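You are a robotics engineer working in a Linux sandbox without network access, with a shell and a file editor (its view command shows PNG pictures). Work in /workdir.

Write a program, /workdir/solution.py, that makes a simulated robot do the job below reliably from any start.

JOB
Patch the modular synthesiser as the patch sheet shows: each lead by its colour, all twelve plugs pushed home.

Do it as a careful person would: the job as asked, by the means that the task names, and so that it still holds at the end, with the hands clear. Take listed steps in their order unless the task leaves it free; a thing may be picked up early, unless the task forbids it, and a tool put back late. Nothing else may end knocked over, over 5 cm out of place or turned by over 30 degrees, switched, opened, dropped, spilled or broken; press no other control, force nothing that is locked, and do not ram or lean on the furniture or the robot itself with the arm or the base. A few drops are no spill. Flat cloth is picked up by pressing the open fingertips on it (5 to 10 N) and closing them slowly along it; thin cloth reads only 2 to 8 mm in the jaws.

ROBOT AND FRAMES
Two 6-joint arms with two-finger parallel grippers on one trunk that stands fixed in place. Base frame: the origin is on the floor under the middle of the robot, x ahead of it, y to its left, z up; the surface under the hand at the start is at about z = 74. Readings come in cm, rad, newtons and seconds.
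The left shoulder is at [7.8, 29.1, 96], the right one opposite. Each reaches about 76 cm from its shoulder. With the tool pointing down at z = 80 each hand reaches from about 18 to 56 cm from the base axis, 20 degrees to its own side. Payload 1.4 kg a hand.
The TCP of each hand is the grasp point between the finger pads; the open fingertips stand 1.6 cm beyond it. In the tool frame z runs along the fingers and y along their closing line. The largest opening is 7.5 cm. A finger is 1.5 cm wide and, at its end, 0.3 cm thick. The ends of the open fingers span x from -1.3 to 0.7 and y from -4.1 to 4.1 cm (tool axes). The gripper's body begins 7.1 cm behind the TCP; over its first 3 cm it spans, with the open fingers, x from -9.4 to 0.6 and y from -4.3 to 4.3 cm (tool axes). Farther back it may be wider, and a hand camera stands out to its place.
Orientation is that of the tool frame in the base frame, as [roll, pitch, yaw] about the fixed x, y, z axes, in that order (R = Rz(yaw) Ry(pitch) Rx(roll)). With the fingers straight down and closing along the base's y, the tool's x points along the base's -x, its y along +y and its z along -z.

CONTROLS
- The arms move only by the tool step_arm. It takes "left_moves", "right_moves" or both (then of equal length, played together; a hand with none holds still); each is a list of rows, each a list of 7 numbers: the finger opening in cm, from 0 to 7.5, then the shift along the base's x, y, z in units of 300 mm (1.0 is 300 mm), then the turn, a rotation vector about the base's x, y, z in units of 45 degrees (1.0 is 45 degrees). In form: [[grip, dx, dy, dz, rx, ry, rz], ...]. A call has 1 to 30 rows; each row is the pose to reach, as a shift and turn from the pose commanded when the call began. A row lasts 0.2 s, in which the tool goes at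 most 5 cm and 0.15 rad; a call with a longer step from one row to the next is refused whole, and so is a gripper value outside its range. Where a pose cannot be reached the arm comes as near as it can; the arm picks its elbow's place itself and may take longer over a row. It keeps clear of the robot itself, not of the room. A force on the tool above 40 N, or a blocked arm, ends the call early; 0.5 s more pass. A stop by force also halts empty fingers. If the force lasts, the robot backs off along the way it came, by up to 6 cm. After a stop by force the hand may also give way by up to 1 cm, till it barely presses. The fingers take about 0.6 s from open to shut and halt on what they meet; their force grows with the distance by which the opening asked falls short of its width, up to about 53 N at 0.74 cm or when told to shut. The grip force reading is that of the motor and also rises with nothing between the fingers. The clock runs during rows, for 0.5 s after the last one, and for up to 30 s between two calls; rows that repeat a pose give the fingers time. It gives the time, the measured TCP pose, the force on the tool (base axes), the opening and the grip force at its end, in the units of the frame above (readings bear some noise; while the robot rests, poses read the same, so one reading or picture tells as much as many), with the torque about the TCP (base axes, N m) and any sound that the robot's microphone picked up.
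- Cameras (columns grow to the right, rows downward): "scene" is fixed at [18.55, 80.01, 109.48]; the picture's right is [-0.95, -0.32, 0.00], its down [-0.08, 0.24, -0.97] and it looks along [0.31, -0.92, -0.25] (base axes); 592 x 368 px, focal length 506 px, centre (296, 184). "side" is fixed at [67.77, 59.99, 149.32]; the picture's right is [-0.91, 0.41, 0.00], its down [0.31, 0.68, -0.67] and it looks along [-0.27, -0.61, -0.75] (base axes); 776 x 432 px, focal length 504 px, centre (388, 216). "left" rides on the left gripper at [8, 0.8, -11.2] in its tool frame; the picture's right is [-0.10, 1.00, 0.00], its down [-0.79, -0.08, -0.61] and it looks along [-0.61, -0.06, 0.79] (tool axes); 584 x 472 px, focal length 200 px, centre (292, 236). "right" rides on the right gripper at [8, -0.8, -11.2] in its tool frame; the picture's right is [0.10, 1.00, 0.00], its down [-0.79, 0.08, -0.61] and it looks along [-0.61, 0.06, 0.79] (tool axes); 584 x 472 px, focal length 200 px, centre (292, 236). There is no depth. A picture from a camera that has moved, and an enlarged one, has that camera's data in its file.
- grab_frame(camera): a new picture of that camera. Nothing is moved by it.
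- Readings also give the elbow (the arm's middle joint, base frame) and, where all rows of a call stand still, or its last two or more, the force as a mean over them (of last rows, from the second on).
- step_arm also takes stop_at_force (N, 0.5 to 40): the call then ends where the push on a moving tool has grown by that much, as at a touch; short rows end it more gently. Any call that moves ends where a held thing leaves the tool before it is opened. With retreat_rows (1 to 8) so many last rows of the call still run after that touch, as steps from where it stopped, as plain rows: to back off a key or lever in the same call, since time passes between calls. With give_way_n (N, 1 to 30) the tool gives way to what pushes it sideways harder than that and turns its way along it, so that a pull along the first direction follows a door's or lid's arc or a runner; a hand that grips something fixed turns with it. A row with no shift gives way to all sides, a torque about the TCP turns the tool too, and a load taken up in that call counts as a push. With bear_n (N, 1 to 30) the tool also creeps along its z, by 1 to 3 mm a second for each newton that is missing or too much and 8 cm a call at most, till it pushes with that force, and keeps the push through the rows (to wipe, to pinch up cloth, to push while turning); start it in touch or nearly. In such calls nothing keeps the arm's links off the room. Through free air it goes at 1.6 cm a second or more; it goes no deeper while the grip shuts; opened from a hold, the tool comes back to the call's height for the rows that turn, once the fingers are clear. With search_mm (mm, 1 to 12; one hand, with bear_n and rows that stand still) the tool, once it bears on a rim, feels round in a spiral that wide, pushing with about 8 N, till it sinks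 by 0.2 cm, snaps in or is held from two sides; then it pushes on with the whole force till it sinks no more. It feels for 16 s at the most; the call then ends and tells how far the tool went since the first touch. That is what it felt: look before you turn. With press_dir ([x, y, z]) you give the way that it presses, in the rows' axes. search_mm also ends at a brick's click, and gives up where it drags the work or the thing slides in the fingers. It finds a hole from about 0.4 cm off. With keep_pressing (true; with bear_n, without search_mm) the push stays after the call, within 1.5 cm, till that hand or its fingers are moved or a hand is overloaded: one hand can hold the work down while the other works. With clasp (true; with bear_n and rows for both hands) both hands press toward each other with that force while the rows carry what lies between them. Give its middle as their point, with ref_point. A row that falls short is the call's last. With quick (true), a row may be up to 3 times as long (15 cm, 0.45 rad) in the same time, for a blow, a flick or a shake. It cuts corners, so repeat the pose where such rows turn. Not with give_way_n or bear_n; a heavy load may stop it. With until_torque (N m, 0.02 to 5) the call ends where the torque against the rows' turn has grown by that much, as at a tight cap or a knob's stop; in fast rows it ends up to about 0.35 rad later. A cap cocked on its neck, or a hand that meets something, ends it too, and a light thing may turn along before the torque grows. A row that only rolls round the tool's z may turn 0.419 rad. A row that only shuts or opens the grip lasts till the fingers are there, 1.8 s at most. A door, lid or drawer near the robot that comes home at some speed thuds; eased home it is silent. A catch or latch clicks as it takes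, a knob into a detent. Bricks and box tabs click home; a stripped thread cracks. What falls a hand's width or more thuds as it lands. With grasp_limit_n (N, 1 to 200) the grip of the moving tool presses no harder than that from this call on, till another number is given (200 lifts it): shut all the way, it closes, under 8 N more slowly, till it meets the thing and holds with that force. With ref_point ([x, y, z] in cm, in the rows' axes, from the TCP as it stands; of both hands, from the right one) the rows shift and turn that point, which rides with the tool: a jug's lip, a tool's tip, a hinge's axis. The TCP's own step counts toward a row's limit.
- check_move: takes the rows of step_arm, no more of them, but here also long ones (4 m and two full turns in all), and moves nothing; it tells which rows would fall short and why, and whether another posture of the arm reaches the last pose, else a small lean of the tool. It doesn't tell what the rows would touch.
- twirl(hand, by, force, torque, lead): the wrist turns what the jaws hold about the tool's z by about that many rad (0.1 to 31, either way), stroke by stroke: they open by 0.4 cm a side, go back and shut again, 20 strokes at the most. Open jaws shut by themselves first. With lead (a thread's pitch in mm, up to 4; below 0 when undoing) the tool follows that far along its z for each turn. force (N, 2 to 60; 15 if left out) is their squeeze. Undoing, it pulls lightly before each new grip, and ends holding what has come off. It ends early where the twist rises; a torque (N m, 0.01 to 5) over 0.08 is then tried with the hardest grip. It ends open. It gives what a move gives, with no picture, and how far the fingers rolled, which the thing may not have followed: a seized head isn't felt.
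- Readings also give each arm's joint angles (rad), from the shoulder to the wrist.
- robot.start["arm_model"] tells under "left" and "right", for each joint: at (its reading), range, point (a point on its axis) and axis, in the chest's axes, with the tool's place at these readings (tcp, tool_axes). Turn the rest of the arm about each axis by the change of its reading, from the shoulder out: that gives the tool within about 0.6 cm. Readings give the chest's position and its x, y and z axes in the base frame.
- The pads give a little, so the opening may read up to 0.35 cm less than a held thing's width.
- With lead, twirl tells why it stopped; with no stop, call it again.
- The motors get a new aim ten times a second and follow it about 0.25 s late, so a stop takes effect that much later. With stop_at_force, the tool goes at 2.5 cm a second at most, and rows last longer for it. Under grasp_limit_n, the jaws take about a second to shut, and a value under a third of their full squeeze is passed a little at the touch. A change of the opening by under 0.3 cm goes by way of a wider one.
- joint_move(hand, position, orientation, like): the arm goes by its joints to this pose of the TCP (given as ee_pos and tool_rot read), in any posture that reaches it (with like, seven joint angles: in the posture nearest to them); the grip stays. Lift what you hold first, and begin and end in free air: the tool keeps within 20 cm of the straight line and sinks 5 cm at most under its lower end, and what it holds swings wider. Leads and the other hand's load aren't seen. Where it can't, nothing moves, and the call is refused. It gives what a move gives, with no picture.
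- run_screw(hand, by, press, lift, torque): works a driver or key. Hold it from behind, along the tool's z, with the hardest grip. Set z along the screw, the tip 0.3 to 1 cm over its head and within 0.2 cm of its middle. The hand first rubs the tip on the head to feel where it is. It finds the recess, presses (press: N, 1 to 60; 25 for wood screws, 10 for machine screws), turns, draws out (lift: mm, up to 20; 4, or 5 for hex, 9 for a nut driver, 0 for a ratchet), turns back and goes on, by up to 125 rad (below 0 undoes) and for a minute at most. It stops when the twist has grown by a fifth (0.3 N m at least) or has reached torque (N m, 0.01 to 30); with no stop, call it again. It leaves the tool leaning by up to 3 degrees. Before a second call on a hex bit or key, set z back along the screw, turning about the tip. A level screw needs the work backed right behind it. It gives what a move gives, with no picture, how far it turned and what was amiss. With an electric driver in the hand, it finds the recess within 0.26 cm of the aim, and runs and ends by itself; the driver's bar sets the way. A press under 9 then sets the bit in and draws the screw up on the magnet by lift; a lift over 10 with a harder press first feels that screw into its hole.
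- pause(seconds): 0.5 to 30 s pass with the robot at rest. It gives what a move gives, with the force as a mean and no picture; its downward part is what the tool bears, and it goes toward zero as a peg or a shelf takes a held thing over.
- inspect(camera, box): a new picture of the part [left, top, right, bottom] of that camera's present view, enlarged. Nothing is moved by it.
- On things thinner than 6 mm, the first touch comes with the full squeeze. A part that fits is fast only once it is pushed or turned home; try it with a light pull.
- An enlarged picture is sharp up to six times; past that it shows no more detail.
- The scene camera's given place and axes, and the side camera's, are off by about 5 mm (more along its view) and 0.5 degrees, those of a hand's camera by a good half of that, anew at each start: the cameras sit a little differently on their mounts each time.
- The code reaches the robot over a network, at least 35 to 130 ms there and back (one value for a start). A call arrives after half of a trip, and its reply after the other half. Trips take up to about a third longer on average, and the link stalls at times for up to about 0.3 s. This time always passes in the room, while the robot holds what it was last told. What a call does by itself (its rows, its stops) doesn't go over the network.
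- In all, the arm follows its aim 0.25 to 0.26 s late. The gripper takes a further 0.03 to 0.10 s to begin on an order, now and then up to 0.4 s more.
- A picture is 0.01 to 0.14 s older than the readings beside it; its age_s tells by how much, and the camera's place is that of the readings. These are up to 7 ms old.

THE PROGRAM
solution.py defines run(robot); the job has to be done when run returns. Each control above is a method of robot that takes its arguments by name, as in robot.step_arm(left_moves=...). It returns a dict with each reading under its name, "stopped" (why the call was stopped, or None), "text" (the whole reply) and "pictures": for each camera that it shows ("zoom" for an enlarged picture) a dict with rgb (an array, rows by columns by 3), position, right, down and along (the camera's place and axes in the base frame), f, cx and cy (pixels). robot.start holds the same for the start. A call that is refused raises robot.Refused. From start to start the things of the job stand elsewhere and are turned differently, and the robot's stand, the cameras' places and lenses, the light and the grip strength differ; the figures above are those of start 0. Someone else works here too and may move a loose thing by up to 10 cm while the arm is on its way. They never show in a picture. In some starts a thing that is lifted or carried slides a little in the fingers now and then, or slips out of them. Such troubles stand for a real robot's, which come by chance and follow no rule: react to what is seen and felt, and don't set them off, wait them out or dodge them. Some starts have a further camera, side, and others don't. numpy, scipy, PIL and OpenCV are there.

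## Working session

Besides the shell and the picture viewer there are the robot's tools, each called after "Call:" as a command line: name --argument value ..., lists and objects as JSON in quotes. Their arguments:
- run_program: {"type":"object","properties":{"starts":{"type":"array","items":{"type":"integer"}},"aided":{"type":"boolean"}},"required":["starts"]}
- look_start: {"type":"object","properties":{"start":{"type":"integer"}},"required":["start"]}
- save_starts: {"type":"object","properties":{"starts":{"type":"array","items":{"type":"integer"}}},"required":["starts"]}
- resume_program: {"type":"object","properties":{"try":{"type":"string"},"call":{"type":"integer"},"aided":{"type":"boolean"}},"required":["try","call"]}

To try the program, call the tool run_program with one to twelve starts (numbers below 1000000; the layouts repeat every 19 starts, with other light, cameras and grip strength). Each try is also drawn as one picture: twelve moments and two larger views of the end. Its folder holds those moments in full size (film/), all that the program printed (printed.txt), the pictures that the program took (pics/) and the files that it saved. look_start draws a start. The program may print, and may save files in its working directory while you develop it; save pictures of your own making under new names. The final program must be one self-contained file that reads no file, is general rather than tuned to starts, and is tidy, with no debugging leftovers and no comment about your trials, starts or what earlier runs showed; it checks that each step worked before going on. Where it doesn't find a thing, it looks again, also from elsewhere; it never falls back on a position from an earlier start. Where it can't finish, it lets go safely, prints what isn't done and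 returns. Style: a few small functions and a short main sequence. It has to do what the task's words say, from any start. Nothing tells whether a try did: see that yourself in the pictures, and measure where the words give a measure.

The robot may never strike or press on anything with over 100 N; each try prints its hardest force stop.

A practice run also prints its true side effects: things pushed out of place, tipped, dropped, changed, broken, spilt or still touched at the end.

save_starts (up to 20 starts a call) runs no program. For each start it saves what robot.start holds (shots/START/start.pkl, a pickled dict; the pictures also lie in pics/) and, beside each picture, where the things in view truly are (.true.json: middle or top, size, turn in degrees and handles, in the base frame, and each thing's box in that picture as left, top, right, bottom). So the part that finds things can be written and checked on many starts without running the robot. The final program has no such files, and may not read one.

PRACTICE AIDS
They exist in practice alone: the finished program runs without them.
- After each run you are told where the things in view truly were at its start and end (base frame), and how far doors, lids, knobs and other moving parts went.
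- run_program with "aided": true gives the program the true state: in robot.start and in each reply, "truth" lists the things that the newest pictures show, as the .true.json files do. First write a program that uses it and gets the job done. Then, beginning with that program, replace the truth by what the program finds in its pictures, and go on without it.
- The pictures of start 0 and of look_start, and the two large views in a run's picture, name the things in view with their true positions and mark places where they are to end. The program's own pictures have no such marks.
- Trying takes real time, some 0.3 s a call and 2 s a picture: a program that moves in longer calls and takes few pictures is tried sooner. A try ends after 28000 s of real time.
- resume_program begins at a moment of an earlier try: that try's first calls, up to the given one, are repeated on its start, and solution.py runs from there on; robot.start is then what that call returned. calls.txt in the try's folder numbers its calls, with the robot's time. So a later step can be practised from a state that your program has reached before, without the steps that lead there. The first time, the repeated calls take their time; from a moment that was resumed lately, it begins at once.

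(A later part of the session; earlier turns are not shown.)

View /workdir/tmp/s1.png

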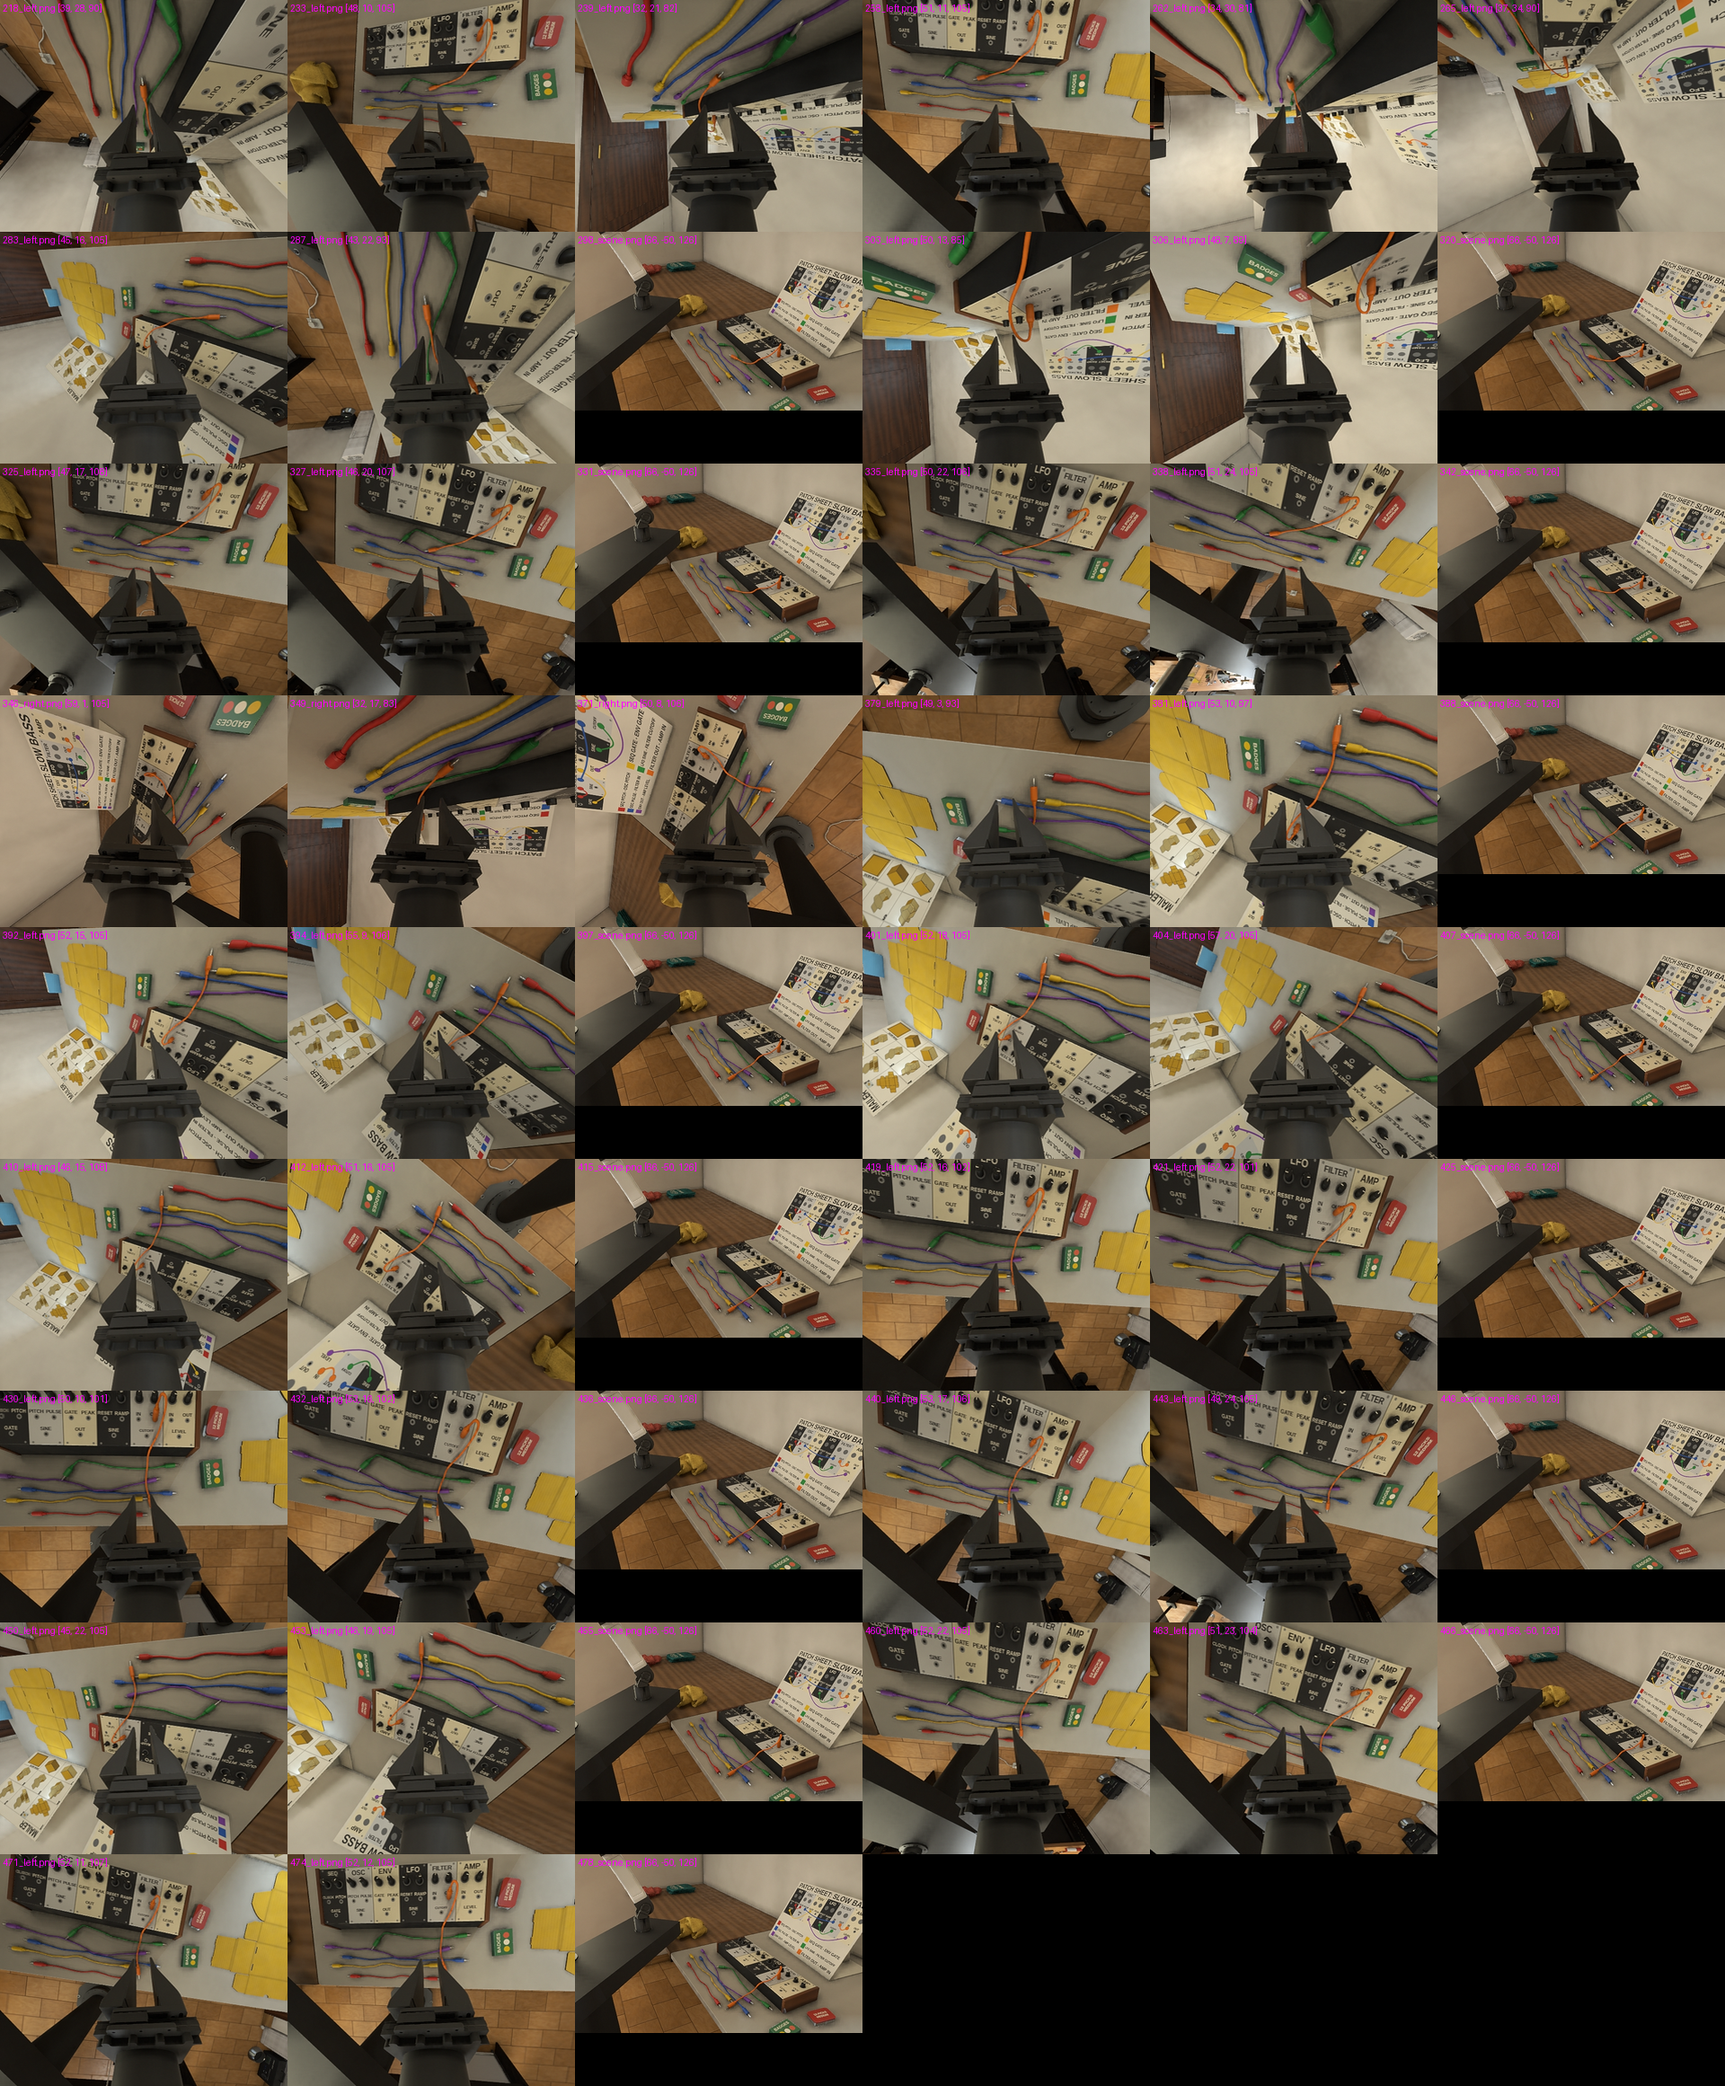

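```bash
cd /workdir && ls && cat src/e_find.py
```

```text
__pycache__
dev
notes.txt
old
pics
runs
shots
solution.py
src
start0
tmp
view


# ---------------------------------------------------------------- finding things

PARKED = np.array([0.6, -0.4, 1.2, 1.0, 0, 0])


def synth_sightings(rig):
    """Each fit of the panel to a fixed camera's picture: how many points fit, the synth's pose, the camera, its view."""
    for camera in (name for name in ("scene", "side") if name in rig.robot.start["pictures"]):
        view = Picture.of(rig.call("grab_frame", camera=camera)["pictures"][camera])
        for rough in chain([rig.synth] if rig.synth else [], likely_synth_poses(view)):
            seen = replace(view, pose=rough.inverse() @ view.pose)
            picture = rig.photograph(camera, seen, 0 * Z, 15)
            found = locate_camera(picture, placement_doubt(picture))
            if found:
                seen.pose = seen.pose.twisted(found[0])
                seen.white = grey_tint(seen)
                synth = view.pose @ seen.pose.inverse()
                yield found[2], flat_pose(*synth.p[:2], np.arctan2(synth.R[1, 0], synth.R[0, 0])), camera, seen


def find_synth(rig):
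    """Find the synth with a fixed camera, or check that it still stands where it was found."""
    if rig.busy:
        park(rig.busy)
    best, ends = 0, np.outer([-20, 20], Y)
    known = rig.synth
    for count, synth, *fixed in synth_sightings(rig):
        if count > 1.3 * best:
            best, rig.fixed = count, fixed
            found = known if known and norm(synth.outer(ends) - known.outer(ends)).max() < 1 else synth
        if count > 300:
            break
    if best:
        rig.synth = found
        note('SYNTH', best, found.p, np.degrees(rotvec(found.R)[2]))  # DEV
    return best > 0


def go(arm, goal, **limits):
    """Bring an arm's tool to a pose in free air, after parking the other arm."""
    rig = arm.rig
    if rig.busy not in (None, arm):
        park(rig.busy)
    rig.busy = arm
    arm.follow(plan_way(arm, goal, **limits), hold=2)


def park(arm):
    q = PARKED * [1 if arm.hand == "left" else -1, 1, 1, 1, 1, 1]
    arm.follow(plan_way(arm, arm.pose(q)) if arm is arm.rig.busy else [q])
    arm.rig.busy = None


def survey(rig, targets, eye, arms):
    """Look at the targets from about `eye` with one of the arms; gives that arm and its picture."""
    for attempt in range(4):
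        if attempt == 2:
            find_synth(rig)
        for arm in arms:
            arm.opening = OPEN
        views = [(arm, *plan_view(arm, targets, eye)) for arm in arms]
        arm, tool, merit = max(views, key=lambda view: view[2] + 2 * (view[0] is rig.busy))
        note('survey', arm.hand, eye, ['%.1f' % v[2] for v in views], arm.camera(tool).p if tool else None)  # DEV
        if tool:
            go(arm, tool)
            picture, located = arm.look()
            if located:
                return arm, picture
        eye = eye * [0.8, 0.7, 1]
    raise Trouble("the hand's camera doesn't show the panel")


def fit_from_side(rig, colour, plug, covariance):
    """A plug's pose as the fixed camera sees it, or None if that doesn't show its front end."""
    camera, view = rig.fixed
    if not view.shows(view.pixels(plug.p[None]), 10)[0]:
        return None
    fit = fit_plug(rig.photograph(camera, view, plug.p, 3), colour, plug, covariance)
    return fit.plug if fit.shows(6) else None


def without_plugged(rig, picture, colour):
    """The picture with a lead's plugged plugs painted grey, so that they aren't taken for loose ones."""
    rgb, ring = picture.rgb.copy(), heading(np.arange(12) * np.pi / 6)
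    hull = np.vstack([radius * ring + height * Z for radius, height in ((0.8, 0), (0.8, 2.3), (0.45, 3.5))])
    for jack in rig.jacks_of(colour):
        pixels = picture.pixels(JACKS[jack] + hull)
        if pixels.min() > -1e4:
            cv2.fillConvexPoly(rgb, cv2.convexHull(np.int32(pixels)), (128, 128, 128))
    return replace(picture, rgb=rgb)


def locate_plug(arm, colour, rough, seen_before=False):
    """The pose of a loose plug that the hand's camera shows near a rough pose, or None."""
    picture, doubt = without_plugged(arm.rig, arm.zoom(rough.p, 4), colour), np.sqrt(0.02 + arm.camera_doubt()[5, 5])

    def convinces(fit):
        agrees = seen_before and norm(fit.plug.p - rough.p) < 1 and norm(fit.plug.R[:, 2] - rough.R[:, 2]) < 0.25
        return (fit.shows(13 if agrees else 17) or fit.fitting.sum() >= 20) and stands_out(picture, colour, fit.plug)

    for guesses in (guess_plugs(picture, colour)[:2], [rough]):
        fits = [fit_loose_plug(picture, colour, guess, doubt, rough if seen_before else None) for guess in guesses]
        plugs = [fit.plug for fit in fits if convinces(fit)]
        if plugs:
            plug = min(plugs, key=lambda plug: norm(plug.p - rough.p))
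            return plug.shifted(max(TABLE + PLUG_RADIUS - plug.p[2], 0) * Z)
    return None


def note_leads(rig, picture):
    """Remember where the leads lie on the table before the synth. Their thick parts are plugs, which stand higher."""
    xs, ys = np.arange(-23, -6.3, 0.15), np.arange(-24.5, 24.5, 0.15)
    points = grid(xs, ys, [TABLE + 0.4]).reshape(len(xs), len(ys), 3)
    for colour in LEADS:
        seen = sample(colour_mask(picture, colour, strict=True), picture.pixels(points)) > 0.5
        thick = cv2.morphologyEx(np.uint8(seen), cv2.MORPH_OPEN, cv2.getStructuringElement(cv2.MORPH_ELLIPSE, (6, 6)))
        rig.lying[colour] = (points + 0.8 * thick[..., None] * Z)[seen]
    note('lying', {c: len(p) for c, p in rig.lying.items()}); dump(dict(kind='lying', lying=dict(rig.lying), clock=rig.state['clock']))  # DEV


def lies_behind(rig, colour, plugs):
    return not rig.jacks_of(colour) and any(plug.p[0] > 2 for plug in plugs)


def find_loose_plugs(rig, colour):
    """Look before the synth and behind it, from ever other places, for the loose plugs of a lead."""
    plugged = rig.jacks_of(colour)
    for attempt in range(6):
        behind = attempt % 2 and (attempt > 1 or not plugged)
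        targets = grid([10.5, 14, 18] if behind else np.arange(-23, 2, 3), np.arange(-24, 25, 4), [TABLE + 1])
        targets[box_distance(targets, *CASE) < 0, 2] = 1
        for jack in plugged:
            targets = targets[norm(targets - JACKS[jack]) < LEADS[colour][1] + 4]
        aside = rig.random.normal(0, [2, 5, 1]) * min(rig.failures + attempt // 2, 2)
        arm, picture = survey(rig, targets, aside + [2 if behind else -16, targets[:, 1].mean(), 26], rig.arms)
        if not behind:
            note_leads(rig, picture)
        plugs = []
        for guess in guess_plugs(without_plugged(rig, picture, colour), colour)[:4]:
            plug = len(plugs) + len(plugged) < 2 and locate_plug(arm, colour, guess)
            if plug and all(norm(plug.p - other.p) > 2 for other in plugs):
                plugs.append(plug)
                report(rig, colour, 'found', plug)  # DEV
        if plugs and (attempt or not lies_behind(rig, colour, plugs)):
            return plugs
    raise Trouble(f"no loose {colour} plug is in view")


def height_in_jack(picture, jack, colour):
    """How far a picture shows the plug in a jack to stand above home, or None."""
    fit = fit_plug(picture, colour, home_pose(jack).shifted(0.2 * Z), np.diag([0.03, 0.03, 0.03, 0.08, 0.08, 0.35]) ** 2)
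    return fit.plug.p[2] - FACE if fit.shows(12) else None


def plug_heights(rig, jacks):
    """How far the plug in each of these jacks stands above home; None for one that no view shows there."""
    heights = dict.fromkeys(jacks)
    for attempt in range(6):
        doubtful = [jack for jack, height in heights.items() if height is None or (attempt < 3 and height > LOOSE)]
        if not doubtful:
            break
        targets = np.array([JACKS[jack] + Z for jack in doubtful])
        across = rig.random.choice(targets[:, 1]) if attempt else targets[:, 1].mean()
        aside = rig.random.normal(0, [2, 4, 2]) * min(attempt, 2)
        arm, _ = survey(rig, targets, aside + [-20, across, 17], rig.arms)
        while doubtful:
            middle = np.array([-1.5, JACKS[doubtful[0]][1], 1])
            picture = arm.zoom(middle, 6.5)
            for jack in [jack for jack in doubtful if abs(JACKS[jack][1] - middle[1]) < 5.5]:
                doubtful.remove(jack)
                seen = [h for h in (heights[jack], height_in_jack(picture, jack, rig.seated[jack])) if h is not None]
                heights[jack] = min(seen, default=None)
        note('heights', {j: h and round(float(h), 2) for j, h in heights.items()})  # DEV
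    return heights
```

```bash
cd /workdir && cat src/c_arm.py
```

```text
# ---------------------------------------------------------------- the arms

BODY, NECK, PIN = (-0.15, 1.1), (-2.8, 0.45), (2.0, 0.35)  # where the jaws can take a plug: its z, and their width on it
PLAY = 1.1  # how much wider the jaws open
OPEN = BODY[1] + PLAY
TIPS = 12


class Trouble(Exception):
    """A step did not work."""


def gripper_spheres(hand, opening):
    """Spheres (x, y, z, radius) that outline the gripper in the tool frame; the first TIPS are on its fingertips.

    An open fingertip has a radius below zero, as it may rest on what a plug lies on.
    """
    jaws = (min(opening - PLAY, BODY[1]), 0), (opening, -0.3)
    spheres = [(x, side * (gap / 2 + 0.3), 1.6, radius) for gap, radius in jaws for x in (-0.45, 0.7) for side in (1, -1)]
    for z in (0.5, -0.6, -1.6, -2.6, -3.6, -4.8, -6):
        back = np.interp(z, (-4.8, -3.1, 1.6), (-9.5, -5, -0.45))
        thickness = np.interp(z, (-5.3, -1, 1.6), (2.1, 0.65, 0.3))
        spheres += [(x, side * (opening / 2 + thickness), z, 0)
                    for x in np.linspace(back, 0.7, 2 + int(-back / 2)) for side in (1, -1)]
    spheres += [(*point, 0.2) for point in grid(np.linspace(-9.4, 0.6, 5), np.linspace(-4.3, 4.3, 4), [-7.1])]
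    spheres += [(*point, 0.2) for point in grid([-9.4, -4.4, 0.6], [-4.3, 4.3], [-8.5, -10])]
    spheres += [(-4.4, 0, -12, 3.3), (-4.4, 0, -17, 6)]
    side = 0.8 if hand == "left" else -0.8
    return np.float32(spheres + [(1.5, side, -11.2, 0.7), (4.5, side, -11.2, 0.7), (8, side, -11.2, 1.6)])


def gravity_torques(points, axes, tool):
    """Roughly what the arm's weight puts on its second to fifth joint, in N m."""
    masses = ((1.4, points[..., 1:3, :].mean(-2), 2), (1.0, points[..., 2:4, :].mean(-2), 3),
              (0.9, points[..., 4, :], 4), (0.7, tool.p - 7 * tool.R[..., 2], 6))
    return np.stack([sum(0.098 * kg * dot(axes[..., j, :], np.cross(Z, centre - points[..., j, :]))
                         for kg, centre, link in masses if link > j) for j in range(1, 5)], -1)


class Arm:
    """One arm, moved in the synth frame.

    The motors' readings are off by joint offsets, sag and a shift, and the camera sits askew on its mount. A Kalman
    filter learns these errors from each picture of the panel; its last six values take what is left, and fade as the
    arm moves.
    """
    OFFSETS, SAG, SHIFT, MOUNT, REST = slice(0, 6), slice(6, 10), slice(10, 13), slice(13, 19), slice(19, 25)
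    PRIOR = np.repeat([0.04, 0.002, 0.01, 1.2, 0.006, 0.25, 0.004, 0.12], [6, 3, 1, 3, 3, 3, 3, 3])

    def __init__(self, rig, hand):
        self.rig, self.hand = rig, hand
        self.lens = Picture.of(rig.robot.start["pictures"][hand])
        self.mount = self.reading().inverse() @ self.lens.pose
        self.errors, self.doubt = np.zeros(len(self.PRIOR)), np.diag(self.PRIOR ** 2)
        self.aim, self.slack = self.joints(), SLACK.copy()
        self.opening, self.looks, self.grip = 7.5, 0, None

    def read(self, name):
        return self.rig.state[f"{self.hand}_{name}"]

    def reading(self):
        return Pose(np.array(self.read("ee_pos")), Rotation.from_euler("xyz", self.read("tool_rot")).as_matrix())

    def joints(self):
        return joint_angles(self.hand, self.reading())

    def width(self):
        return self.read("gripper_width")

    def joint_errors(self, q):
        sag = self.errors[self.SAG] * gravity_torques(*arm_chain(self.hand, q))
        return self.errors[self.OFFSETS] + sag @ np.eye(6)[1:5]

    def tool_error(self):
        return self.errors[self.REST] + np.r_[0, 0, 0, self.errors[self.SHIFT]]

    def pose(self, q=None):
        """The tool's true pose at these joint readings (by default the present ones)."""
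        q = self.joints() if q is None else q
        return self.rig.synth.inverse() @ arm_chain(self.hand, q + self.joint_errors(q))[2].twisted(self.tool_error())

    def joints_for(self, tool):
        """What the joints read when the tool truly is at these poses."""
        q = joint_angles(self.hand, (self.rig.synth @ tool).twisted(-self.tool_error()))
        return q - self.joint_errors(q - self.errors[self.OFFSETS])

    def camera(self, tool=None):
        return (tool or self.pose()) @ self.mount.twisted(self.errors[self.MOUNT])

    def error_slopes(self):
        """How each error twists the camera."""
        q = self.joints()
        points, axes, tool = arm_chain(self.hand, q + self.joint_errors(q))
        lens = (tool @ self.mount).p
        joints = np.hstack([axes, np.cross(axes, lens - points)]).T
        rest = np.eye(6)
        rest[3:, :3] = np.cross(np.eye(3), lens - tool.p).T
        slopes = [joints, joints[:, 1:5] * gravity_torques(points, axes, tool), np.eye(6)[:, 3:],
                  np.kron(np.eye(2), tool.R), rest]
        return np.kron(np.eye(2), self.rig.synth.R.T) @ np.hstack(slopes)

    def camera_doubt(self):
        """The covariance of the camera's twist."""
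        slopes = self.error_slopes()
        return slopes @ self.doubt @ slopes.T

    def blind(self):
        """The part of the camera's picture that the gripper hides."""
        spheres, mask = gripper_spheres(self.hand, self.opening)[:-5, :3], np.zeros(self.lens.size[::-1], np.float32)
        for part in (spheres[:, 1] > 0, spheres[:, 1] < 0, spheres[:, 2] < -7):
            outline = np.int32(self.lens.pixels(spheres[part], self.mount))
            cv2.fillConvexPoly(mask, cv2.convexHull(np.vstack([outline, outline + np.int32([0, 30])])), 1)
        return mask

    def zoom(self, at=None, radius=None):
        picture = self.rig.photograph(self.hand, replace(self.lens, pose=self.camera()), at, radius)
        relog(replace(picture, pose=self.camera()), '')  # DEV
        return replace(picture, pose=self.camera())

    def look(self):
        """A picture, and whether the panel was found in it; the arm's errors are learnt from that."""
        picture, slopes, expected = self.zoom(), self.error_slopes(), self.camera_doubt()
        found = picture.pose.p[2] > 2.5 and locate_camera(picture, expected + spread(0.002, 0.05), self.blind())
        if found:
            gain = self.doubt @ slopes.T @ np.linalg.inv(expected + 4 * found[1] + 1e-8 * np.eye(6))
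            self.errors += gain @ found[0]
            self.doubt -= gain @ slopes @ self.doubt
            self.doubt = (self.doubt + self.doubt.T) / 2
            self.looks += 1
            picture.pose = self.camera()
        if found and picture.pose.p[2] > 15:
            picture.white = self.lens.white = grey_tint(picture)
        relog(picture, 'located' if found else 'UNLOCATED')  # DEV
        return picture, bool(found)

    def play(self, rows, opening=None):
        """Play rows of joint angles; tells why the call was stopped, if it was."""
        self.opening = self.opening if opening is None else opening
        twists = arm_chain(self.hand, self.aim)[2].twist_to(arm_chain(self.hand, np.array(rows))[2])
        moves = np.column_stack([np.full(len(rows), self.opening), twists[:, 3:] / 30, twists[:, :3] / (np.pi / 4)])
        before = self.reading()
        self.rig.state = self.rig.call("step_arm", **{f"{self.hand}_moves": moves.tolist()})
        stopped = self.rig.state["stopped"]
        self.rig.snaps += "snap" in str(self.rig.state.get("heard"))
        self.aim = self.joints() if stopped else rows[-1]
        moved = before.twist_to(self.reading())
        fade = np.ones(len(self.PRIOR))
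        fade[self.REST] = np.exp(-norm(moved[:3]) / 0.8 - norm(moved[3:]) / 20 - 0.01)
        self.errors *= fade
        self.doubt = self.doubt * np.outer(fade, fade) + np.diag((1 - fade ** 2) * self.PRIOR ** 2)
        played(self, len(rows))  # DEV
        return stopped

    def halt(self):
        """Make the present pose the commanded one."""
        self.aim = self.joints()
        at, axes, angles = (list(self.read(name)) for name in ("ee_pos", "tool_rot", "joint angles"))
        with suppress(Trouble):
            self.rig.state = self.rig.call("joint_move", hand=self.hand, position=at, orientation=axes, like=angles)
            note('HALTED', 1e3 * (self.aim - self.joints()), self.rig.state['stopped'])  # DEV

    def behind(self, q):
        """How far the tool is from where it would be at these joint angles; a rad counts as 10 cm."""
        twist = arm_chain(self.hand, q)[2].twist_to(self.reading())
        return norm(twist[3:]) + 10 * norm(twist[:3])

    def steer(self, aims, speed=4.0, hold=0, leash=np.inf):
        """Lead the aim through these joint angles, by `speed` cm a row at most, and keep it for `hold` rows.

        Tells whether the arm came along, without a stop and within `leash` of its aim.
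        """
        fine = finely(np.vstack([self.aim, aims]))
        tools = arm_chain(self.hand, fine)[2]
        steps = tools[:-1].twist_to(tools[1:])
        times = np.r_[0, np.cumsum(np.maximum(norm(steps[:, :3]) / 0.135, norm(steps[:, 3:]) / speed) + 1e-6)]
        ticks = np.r_[np.linspace(0, times[-1], int(np.ceil(times[-1])) + 1)[1:], [times[-1]] * hold]
        rows = np.column_stack([np.interp(ticks, times, angles) for angles in fine.T])
        for part in np.array_split(rows, (len(rows) + 19) // 20):
            if self.play(part):
                return False
            if self.behind(self.aim) > leash:
                note('ASTRAY %.1f' % self.behind(self.aim), self.aim, self.joints())  # DEV
                self.halt()
                return False
        return True

    def leading(self, path):
        """Aims for a path of joint angles: each ahead of its joint by what the friction holds that back."""
        path = np.vstack([self.joints(), path])
        ahead = [np.clip(self.aim - path[0], -self.slack, self.slack)]
        for move in np.diff(path, axis=0):
            ahead.append(np.where(abs(move) > 0.0015, self.slack * np.sign(move), ahead[-1]))
        return (path + ahead)[1:]

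    def back_off(self, path):
        """Go 15 cm back along a path of joint angles, from where the arm has stuck on it."""
        fine = finely(path)
        back = fine[np.argmin(norm(fine - self.joints()))::-1]
        gone = np.cumsum(np.r_[0, norm(np.diff(arm_chain(self.hand, back)[2].p, axis=0))])
        self.steer(back[gone < 15], 2, leash=4.6)

    def follow(self, path, speed=4.0, hold=1):
        """Go through joint angles. From how far the arm then falls short, its load and friction are learnt."""
        start, aims = self.joints(), self.leading(path)
        if not self.steer(aims, speed, hold, leash=4.6):
            reason = self.rig.state["stopped"] or "it fell behind its aim"
            self.back_off(np.vstack([start, path]))
            raise Trouble(f"the {self.hand} arm stopped on its way: {reason}")
        if (abs(path[-1] - self.joints()) > SLACK + 0.006).any():
            note('  rest', 1e3 * (path[-1] - self.joints()))  # DEV
            self.play([self.aim])
        short = path[-1] - self.joints()
        self.aim = self.aim - short / max(1.5, self.behind(path[-1]) / 1.1)
        self.slack += 0.15 * np.clip(short, -0.004, 0.004) * np.sign(aims[-1] - path[-1])
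        self.slack = np.clip(self.slack, 0.4 * SLACK, 1.6 * SLACK)
        note('   short', 1e3 * short, 'slack', 1e3 * self.slack)  # DEV

    def move(self, goal, speed=2.0, hold=1):
        """Go straight to a pose."""
        start = self.pose()
        twist = start.twist_to(goal)
        shares = np.linspace(0, 1, 2 + int(norm(twist[3:]) / 2.5 + norm(twist[:3]) / 0.2))[1:]
        self.follow(limited(self.joints_for(start.twisted(np.outer(shares, twist)))), speed, hold)

    def settle(self, goal, tolerance, tries):
        """Go to a nearby pose, again and again until the fingertips rest within `tolerance` of their place."""
        for k in range(tries):
            self.move(goal, speed=1.5)
            miss = (self.pose().outer(FINGERTIP[None]) - goal.outer(FINGERTIP[None]))[0]
            note('settle', k, -miss, np.degrees(self.pose().twist_to(goal)[:3]))  # DEV
            if norm(miss * [1, 1, 0.6]) < tolerance:
                break

    def pushing_aim(self, tool, force):
        """The aim with which the soft joints hold the tool at a pose while it pushes down with `force`."""
        q = self.joints_for(tool)
        points, axes, at = arm_chain(self.hand, q)
        return q - force * np.cross(axes, at.outer(FINGERTIP[None]) - points)[..., 2] / STIFFNESS

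    def set_opening(self, opening):
        self.play([self.aim], opening)
        return self.width()


class Rig:
    """The robot, its last readings, and what is known of the synth."""

    def __init__(self, robot):
        self.robot, self.state = robot, robot.start
        self.synth = None  # its pose in the base frame
        self.fixed = None  # the name of the fixed camera that found it, and its view
        self.seated = {}  # jack: the colour of the plug in it
        self.arms = [Arm(self, hand) for hand in HANDS]
        self.busy = None  # the arm that is over the table
        self.colour = None  # the lead that is being worked on
        self.lying = dict.fromkeys(LEADS, np.zeros((0, 3)))  # colour: points on top of that lead, before the synth
        self.snaps = 0  # how many plugs have been heard to snap in
        self.failures = self.carries = 0  # how many steps in a row have failed, or only laid a plug elsewhere
        self.tried = []  # the tool poses at which the jaws have closed on the present lead
        self.random = np.random.default_rng(0)

    def call(self, control, **arguments):
        try:
            return getattr(self.robot, control)(**arguments)
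        except self.robot.Refused as refusal:
            raise Trouble(f"{control} was refused: {refusal}") from refusal

    def jacks_of(self, colour):
        return [jack for jack, held in self.seated.items() if held == colour]

    def photograph(self, camera, view, at=None, radius=None):
        """A picture from a camera whose whole `view` is known, enlarged to show `radius` around the point `at`."""
        if at is None:
            reply = self.call("grab_frame", camera=camera)
        else:
            half = view.size * np.clip(radius * view.scale(at) / view.size.min(), 1 / 12, 1 / 2)
            middle = np.clip(view.pixels(at[None])[0], half, view.size - half)
            box = [int(round(edge)) for edge in (*(middle - half), *(middle + half))]
            reply = self.call("inspect", camera=camera, box=box)
        data = reply["pictures"][camera if at is None else "zoom"]
        tapped(reply); keep(camera, replace(Picture.of(data), pose=view.pose, white=view.white))  # DEV
        return replace(Picture.of(data), pose=view.pose, white=view.white)
```

```bash
cd /workdir && cat src/f_work.py
```

```text
# ---------------------------------------------------------------- handling plugs

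def choose_grip(rig, colour, plugs, jacks):
    """The best grip on one of the plugs, and which of the jacks it goes to; none if it is first laid down elsewhere."""
    def worth(grip, jack=None):
        if jack:
            detour = norm(grip.plug.p - JACKS[jack]) - min(norm(plug.p - JACKS[jack]) for plug in plugs)
            crossed = grip.plug.R[1, 2] * (JACKS[jack][1] - np.mean([JACKS[other][1] for other in jacks])) < 0
            cost = 0.12 * detour + 1.5 * crossed
        else:
            cost = 2.1 + rig.carries - 0.3 * (1 + rig.carries) * min(best_place(grip, colour)[1], 1)
        cost += 6 * max(0.9 - close_view(grip)[1], 0)
        return grip.merit - cost + 1.2 * (grip.arm is rig.busy) + rig.random.normal(0, 0.6 * min(rig.failures, 3))

    choices = [(worth(grip, jack), grip, jack) for arm in rig.arms for jack in jacks
               for grip in inserting_grips(arm, plugs, jack) if grip]
    if max((merit for merit, _, _ in choices), default=0) < 3.8 or rig.failures > 1:
        choices += [(worth(grip), grip, None) for arm in rig.arms for plug in plugs for grip in carrying_grips(arm, plug)]
    for merit, grip, jack in sorted(choices, key=lambda c: -c[0])[:3]: note('  choice %.1f' % merit, grip.text, jack, grip.plug.p)  # DEV
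    if not choices:
        raise Trouble(f"the {colour} plug can't be gripped where it lies")
    return max(choices, key=lambda choice: choice[0])[1:]


def approach(grip):
    """Stop short of a plug with the jaws open, and learn the arm's errors there, or near there, from the panel."""
    arm = grip.arm
    if not arm.looks:
        survey(arm.rig, np.array(list(JACKS.values())) + Z, np.array([-14, grip.plug.p[1] / 2, 24]), [arm])
    arm.opening = grip.opening
    near, stand = close_view(grip)[0], stand_behind(grip.plug)
    note('closeview', close_view(grip)[1])  # DEV
    go(arm, near, stand=stand)
    if not arm.look()[1]:
        go(arm, panel_view(arm), stand=stand)
        arm.look()
        go(arm, near, stand=stand)


def take(grip, plug):
    """Close the jaws on a plug, whose pose may differ a little from the grip's. Tips that go low rest on the ground."""
    arm = grip.arm
    tool = aligned(grip.plug, plug) @ grip.plug.inverse() @ grip.tool
    tips = tool.outer(gripper_spheres(arm.hand, grip.opening)[:TIPS, :3])
    arm.settle(tool.shifted(1.5 * grip.back), 0.25, 3)
    if (tips[:, 2] - ground_under(tips)).min() < 0.15:
        way = arm.joints_for(tool.shifted(np.outer([1.2, 0.9, 0.6, 0.3, 0, 0, 0, 0], grip.back)))
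        push = np.outer([0, 0, 0, 0, 0.3, 0.65, 1, 1], arm.pushing_aim(tool, 3) - arm.joints_for(tool))
        arm.play(arm.leading(limited(way)) + push)
        note('settle', 'P', (tool.outer(FINGERTIP[None]) - arm.pose().outer(FINGERTIP[None]))[0], np.degrees(arm.pose().twist_to(tool)[:3]))  # DEV
    else:
        arm.settle(tool, 0.2, 2)
    width = arm.set_opening(0)
    arm.rig.tried.append(tool)
    note('width', width, (tool.outer(FINGERTIP[None]) - arm.pose().outer(FINGERTIP[None]))[0])  # DEV
    watch(arm.rig, plug.p, 7, 'took')  # DEV
    arm.grip = grip
    if not grip.width - 0.27 < width < BODY[1] + 0.27:
        release(arm, 4 * grip.back)
        raise Trouble("the jaws didn't close on the plug alone")


def draw_back(arm, away):
    """Draw the hand back. A camera that is down among the loose leads is lifted first, as it would rake them along."""
    for _ in range(5):
        lift = TABLE + 4.5 - arm.camera().p[2]
        if lift < 1:
            break
        arm.move(within_reach(arm, arm.pose(), lift * Z))
    arm.move(within_reach(arm, arm.pose(), away))


def release(arm, away):
    arm.set_opening(OPEN)
    arm.grip = None
    draw_back(arm, away)


def pick_up(rig, colour, plugs, jacks):
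    """Lift one of a lead's loose plugs; gives the grip and the jack, as choose_grip does."""
    for leeway in (1, 1.7, 2.4):
        grip, jack = choose_grip(rig, colour, plugs, jacks)
        approach(grip)
        plug = locate_plug(grip.arm, colour, grip.plug, seen_before=True)
        if not plug:
            break
        report(rig, colour, 'close', plug)  # DEV
        if norm(plug.p - grip.plug.p) < 1 + 0.8 * leeway and norm(plug.R[:, 2] - grip.plug.R[:, 2]) < 0.17 * leeway:
            take(grip, plug)
            draw_back(grip.arm, 4 * grip.back)
            return grip, jack
        plugs = [plug]
    raise Trouble(f"the {colour} plug isn't where it was seen")


def trail(arm, length, goal, pin):
    """Lift a whole lead clear of the synth, set its end down, and draw it out along `pin` toward the tool pose `goal`."""
    here, top = arm.pose(), length + 15
    rise = np.array([min(here.p[0], 12), here.p[1], top]) - here.p
    way = [here.shifted(share * rise) for share in (0.25, 0.5, 1)]
    way += [goal.shifted(height * Z - share * (length + 3) * pin)
            for share, height in ((1, top - goal.p[2]), (1, length + 2), (0.45, 0.8 * length), (0.1, 0.35 * length))]
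    way = [tipped_to_reach(arm, tool) for tool in way[:3]] + [dangling(arm, tool) for tool in way[3:]]
    arm.follow(way[:4], speed=3, hold=10)
    watch(arm.rig, arm.pose().p - 15 * Z, 25, 'hang')  # DEV
    arm.follow(way[4:], speed=2.5)
    watch(arm.rig, goal.p - 10 * pin, 25, 'trail')  # DEV


def tether(rig, colour):
    """For a lead with one plug in: the place and the length within which its other plug must stay."""
    return next(((JACKS[jack] + 3 * Z, LEADS[colour][1] - 2) for jack in rig.jacks_of(colour)), None)


def lay_down(grip, colour):
    """Lay the held plug where it can be taken again for inserting, or else back where it was taken."""
    arm, limit, (place, merit) = grip.arm, tether(grip.arm.rig, colour), best_place(grip, colour)
    tool = place @ grip.held.inverse() if merit > -15 else grip.tool
    if not limit and merit > -15:
        trail(arm, LEADS[colour][1], tool, unit(place.R[:, 2] * [1, 1, 0]))
    go(arm, within_reach(arm, tool, 2.5 * Z), tether=limit)
    arm.settle(tool.shifted(0.1 * Z), 0.2, 2)
    release(arm, 5 * Z)
    watch(arm.rig, place.p, 20, 'laid')  # DEV


def see_hold(grip, colour, home):
    """See how the held plug sits in the jaws: with the hand's camera, then just over its home with the fixed one."""
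    arm = grip.arm
    plug = arm.pose() @ grip.held
    fit, covariance = fit_held_plug(arm.zoom(plug.p, 2.8), colour, arm.pose(), plug), held_spread(arm.pose(), plug)
    if fit.shows(6):
        grip.held, covariance = arm.pose().inverse() @ fit.plug, 2 * fit.covariance + spread(0.01, 0.05)
    report(arm.rig, colour, 'in hand' if fit.shows(6) else 'NOT SEEN in hand', fit.plug)  # DEV
    arm.move(aligned(arm.pose() @ grip.held, home).shifted(2.5 * Z) @ grip.held.inverse())
    plug = fit_from_side(arm.rig, colour, arm.pose() @ grip.held, covariance)
    if plug:
        grip.held = arm.pose().inverse() @ plug
    report(arm.rig, colour, 'from side', arm.pose() @ grip.held)  # DEV
    note('held phi %.0f' % np.degrees(np.arctan2(grip.held.R[0, 2], grip.held.R[2, 2])), grip.held.inner(FINGERTIP[None])[0])  # DEV
    as_taken = norm(grip.held.inner(FINGERTIP[None])[0] - [-0.25, 0, BODY[0]]) < 0.75
    if sum([fit.shows(6), fit.shows(14), bool(plug), as_taken]) < 2 or abs(arm.width() - grip.width) > 0.3:
        raise Trouble(f"the {colour} plug isn't seen to sit well in the jaws")


def hover_over(grip, colour, jack):
    """Carry the held plug over a jack; gives its pose when home."""
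    arm, home = grip.arm, best_seat(grip.arm, grip.held, jack)[0]
    for height in (4, 8, 6):
        tool = home @ grip.held.inverse()
        go(arm, tool.shifted(max(4.5, height - arm.camera(tool).p[2]) * Z), tether=tether(arm.rig, colour))
        if arm.look()[1]:
            see_hold(grip, colour, home)
            return leaned(grip, aligned(arm.pose() @ grip.held, home), jack)
    raise Trouble(f"{jack} isn't in view")


def leaned(grip, home, jack):
    """A held plug's pose in a jack, leaned about its tip as far as is needed to keep the hand off the table."""
    angles, tip = np.linspace(-0.28, 0.28, 15), Pose(TIP, np.eye(3))
    leans = Pose(0 * Z, turn(np.outer(angles, grip.held.R[1])))
    homes = home @ tip @ leans @ tip.inverse()
    gaps = clearances(grip.arm, homes @ grip.held.inverse(), spare=jack)[:, TIPS:].min(1)
    best = np.argmax(np.minimum(gaps, 0.5) - abs(angles))
    note('lean %.0f gap %.2f (%.2f)' % (np.degrees(angles[best]), gaps[best], gaps[7]))  # DEV
    if gaps[best] < -0.1:
        raise Trouble("the plug has turned in the jaws")
    return homes[best]


def pin_offset(grip, home):
    """Where the held plug's tip is, from its place when the plug is at `home`."""
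    return ((grip.arm.pose() @ grip.held).outer(TIP[None]) - home.outer(TIP[None]))[0]


def enter(grip, home):
    """Rub the held plug's pin in a zigzag over the jack in which it is to be at `home`; tells whether it went in."""
    arm, tool, bias = grip.arm, home @ grip.held.inverse(), np.zeros(3)
    ahead = unit(tool.R[:, 2] * [1, 1, 0])
    zigzag = (np.outer(np.linspace(-0.45, 0.63, 19), ahead)
              + np.outer(0.8 * np.sin(np.arange(19) * np.pi / 3), np.cross(Z, ahead)))
    way = np.vstack([zigzag[0] + 1.55 * Z, zigzag[0] + 1.35 * Z, zigzag + 1.3 * Z])
    push = np.outer(np.minimum(np.arange(len(way)) / 2, 1), arm.pushing_aim(tool, 3) - arm.joints_for(tool))
    F = np.stack([ahead, np.cross(Z, ahead), Z])  # DEV
    for k in range(3):
        if k:
            arm.move(tool.shifted(bias + zigzag[0] + 2.5 * Z))
        arm.settle(tool.shifted(bias + zigzag[0] + 1.8 * Z), 0.2, 2)
        arm.play(arm.leading(arm.joints_for(tool.shifted(bias + way))) + push)
        rubbed = pin_offset(grip, home)
        arm.steer([arm.pushing_aim(replace(tool, p=arm.pose().p - 0.2 * Z), 9)], 1.5, 1)
        note('  CYCLE', k, F @ rubbed, F @ pin_offset(grip, home))  # DEV
        if arm.width() < 0.7:
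            raise Trouble("the plug has left the jaws")
        if pin_offset(grip, home)[2] < 0.72:
            return True
        bias += 0.6 * (0.45 * ahead - rubbed) * [1, 1, 0]
    return False


def push_home(arm, tool, force):
    """Push the held plug down its jack; tells whether it snapped in."""
    snaps = arm.rig.snaps
    tool = replace(tool, p=np.r_[arm.pose().p[:2], tool.p[2] + 0.25])
    arm.steer([arm.pushing_aim(tool, force)], speed=3, hold=2)
    note('  pushed', arm.pose().p - tool.p + 0.25 * Z, arm.rig.state[arm.hand + '_ft_force'], arm.rig.snaps - snaps)  # DEV
    arm.steer([arm.pushing_aim(replace(tool, p=arm.pose().p), 1)])
    return arm.rig.snaps > snaps


def leave_plug(arm):
    release(arm, -6 * unit(arm.pose().R[:, 2] * [1, 1, 0.7]))


def insert(grip, colour, jack):
    """Put the held plug into a jack and let go of it. If it isn't heard to snap in, press again, and then look."""
    arm, rig = grip.arm, grip.arm.rig
    snaps = rig.snaps
    for _ in range(2):
        home = hover_over(grip, colour, jack)
        tool = home @ grip.held.inverse()
        if enter(grip, home):
            rig.seated[jack] = colour
            push_home(arm, tool, 20)
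            leave_plug(arm)
            watch(rig, JACKS[jack] + [-4, 0, 2], 14, 'left')  # DEV
            report(rig, colour, 'SEATED ' + jack, home)  # DEV
            if rig.snaps == snaps:
                attempt(press_again, rig, jack, 0.5)
            if rig.snaps == snaps:
                check(rig, [jack])
            break
        arm.move(tool.shifted(4 * Z))
    if jack not in rig.seated:
        raise Trouble(f"the {colour} plug didn't enter {jack}")


def take_in_jack(rig, jack, height):
    """Take hold of a plug that stands `height` above home in its jack; gives the grip."""
    plug = home_pose(jack).shifted(height * Z)
    grips = [grip for arm in rig.arms for grip in inserting_grips(arm, [plug], jack, spare=jack) if grip]
    if not grips:
        raise Trouble(f"the plug in {jack} can't be reached")
    grip = max(grips, key=lambda grip: grip.merit + 1.2 * (grip.arm is rig.busy))
    note('AGAIN', jack, grip.text)  # DEV
    approach(grip)
    take(grip, plug)
    grip.arm.grip = None
    return grip


def press_again(rig, jack, height):
    arm = take_in_jack(rig, jack, height).arm
    push_home(arm, arm.pose().shifted(-height * Z), 28)
    leave_plug(arm)


def pull_out(rig, jack):
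    """Pull a plug out of its jack, no harder than it needs; gives the grip."""
    grip = take_in_jack(rig, jack, 0)
    arm, tool = grip.arm, grip.arm.pose()
    for force in range(6, 27, 4):
        arm.steer([arm.pushing_aim(tool.shifted(0.5 * Z), -force)], speed=3, hold=1)
        note('  pulled', force, (arm.pose() @ grip.held).p - JACKS[jack] - Z, arm.width(), rig.state[arm.hand + '_ft_force'])  # DEV
        if pin_offset(grip, grip.plug)[2] > PIN_LENGTH + 0.3 and arm.width() > 0.7:
            del rig.seated[jack]
            arm.grip = grip
            arm.move(within_reach(arm, tool, 6 * Z))
            return grip
    raise Trouble(f"the plug doesn't come out of {jack}")


# ---------------------------------------------------------------- the job

def fetch(rig, colour):
    """Bring a lead to the synth's front if it lies behind; tells whether it was there already."""
    plugs = find_loose_plugs(rig, colour)
    if lies_behind(rig, colour, plugs):
        lay_down(pick_up(rig, colour, plugs, [])[0], colour)
    return not lies_behind(rig, colour, plugs)


def plug_in(rig, colour):
    """Plug in one more end of a lead, or lay it where that can be done; tells whether both ends are in."""
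    free = [jack for jack in LEADS[colour][2:] if jack not in rig.seated]
    if not free:
        return True
    plugs = find_loose_plugs(rig, colour)
    grip, jack = pick_up(rig, colour, plugs, [] if lies_behind(rig, colour, plugs) else free)
    if jack:
        insert(grip, colour, jack)
    else:
        lay_down(grip, colour)
    rig.carries = 0 if jack else rig.carries + 1
    return len(rig.jacks_of(colour)) == 2


def start_afresh(rig, colour):
    """Pull a lead's only plugged end out again and lay the whole lead out, which frees it and undoes its loops."""
    lay_down(pull_out(rig, rig.jacks_of(colour)[0]), colour)


def let_go(rig):
    """After trouble: lay down what is held and open the jaws, and see that the synth is where it was."""
    arm = rig.busy
    if arm and arm.grip and arm.width() > 0.2:
        with suppress(Trouble):
            lay_down(arm.grip, rig.colour)
    if arm and arm.opening < OPEN:
        with suppress(Trouble):
            release(arm, 3 * Z - 3 * arm.pose().R[:, 2])
    with suppress(Trouble):
        find_synth(rig)


def attempt(step, rig, *arguments):
    """What a step gives, or None if it ran into trouble."""
    try:
        result = step(rig, *arguments)
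        rig.failures = 0
        return result
    except Trouble as trouble:
        print(f"Trouble: {trouble}")
        watch(rig, np.array([-6, 0, 0]), 25, 'trouble')  # DEV
        rig.failures += 1
        let_go(rig)
        return None


def persist(step, rig, colour):
    """Repeat a step on a lead till it is done. If its second plug won't go in, the lead is started afresh."""
    rig.colour, rig.failures, rig.carries, rig.tried, stalls = colour, 0, 0, [], 0
    for _ in range(20):
        plugged = rig.jacks_of(colour)
        if FORCE and len(plugged) == 1 and colour in FORCE: FORCE.remove(colour); stalls = 6  # DEV
        note('=====', 'AFRESH' if plugged and stalls == 6 else step.__name__, colour, len(plugged))  # DEV
        if attempt(start_afresh if plugged and stalls == 6 else step, rig, colour) or stalls == 10:
            break
        stalls = stalls + 1 if rig.jacks_of(colour) == plugged else 0


def gather(rig):
    """Bring all leads to the front while no plugged lead stands in the way."""
    for colour in LEADS:
        if len(rig.lying[colour]) < 150:
            persist(fetch, rig, colour)


def check(rig, jacks):
    """Look at the plugs in these jacks, and press on those that stand high; gives the jacks that were not in order."""
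    heights = plug_heights(rig, jacks)
    faulty = [jack for jack, height in heights.items() if height is None or height > LOOSE]
    for jack in faulty:
        if heights[jack] is None:
            del rig.seated[jack]
        else:
            attempt(press_again, rig, jack, heights[jack])
    return faulty


def patch(rig):
    """Plug in all leads and check them; gives the jacks that were not in order."""
    for colour in LEADS:
        persist(plug_in, rig, colour)
    empty = [jack for _, _, *jacks in LEADS.values() for jack in jacks if jack not in rig.seated]
    faulty = attempt(check, rig, list(rig.seated))
    return empty + (list(rig.seated) if faulty is None else faulty)


def withdraw(arm):
    for _ in range(3):
        with suppress(Trouble):
            return park(arm)


def run(robot):
    rig = Rig(robot)
    RIG.append(rig)  # DEV
    for arm in rig.arms:
        withdraw(arm)
    if not any(find_synth(rig) for _ in range(3)):
        print("Nothing is patched: the synthesiser isn't in view.")
        return
    gather(rig)
    for _ in range(ROUNDS):
        faulty = patch(rig)
        if not faulty:
            break
    if rig.busy:
        withdraw(rig.busy)
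    print("Not sure to be home: " + ", ".join(faulty) if faulty else "All twelve plugs are home.")
```

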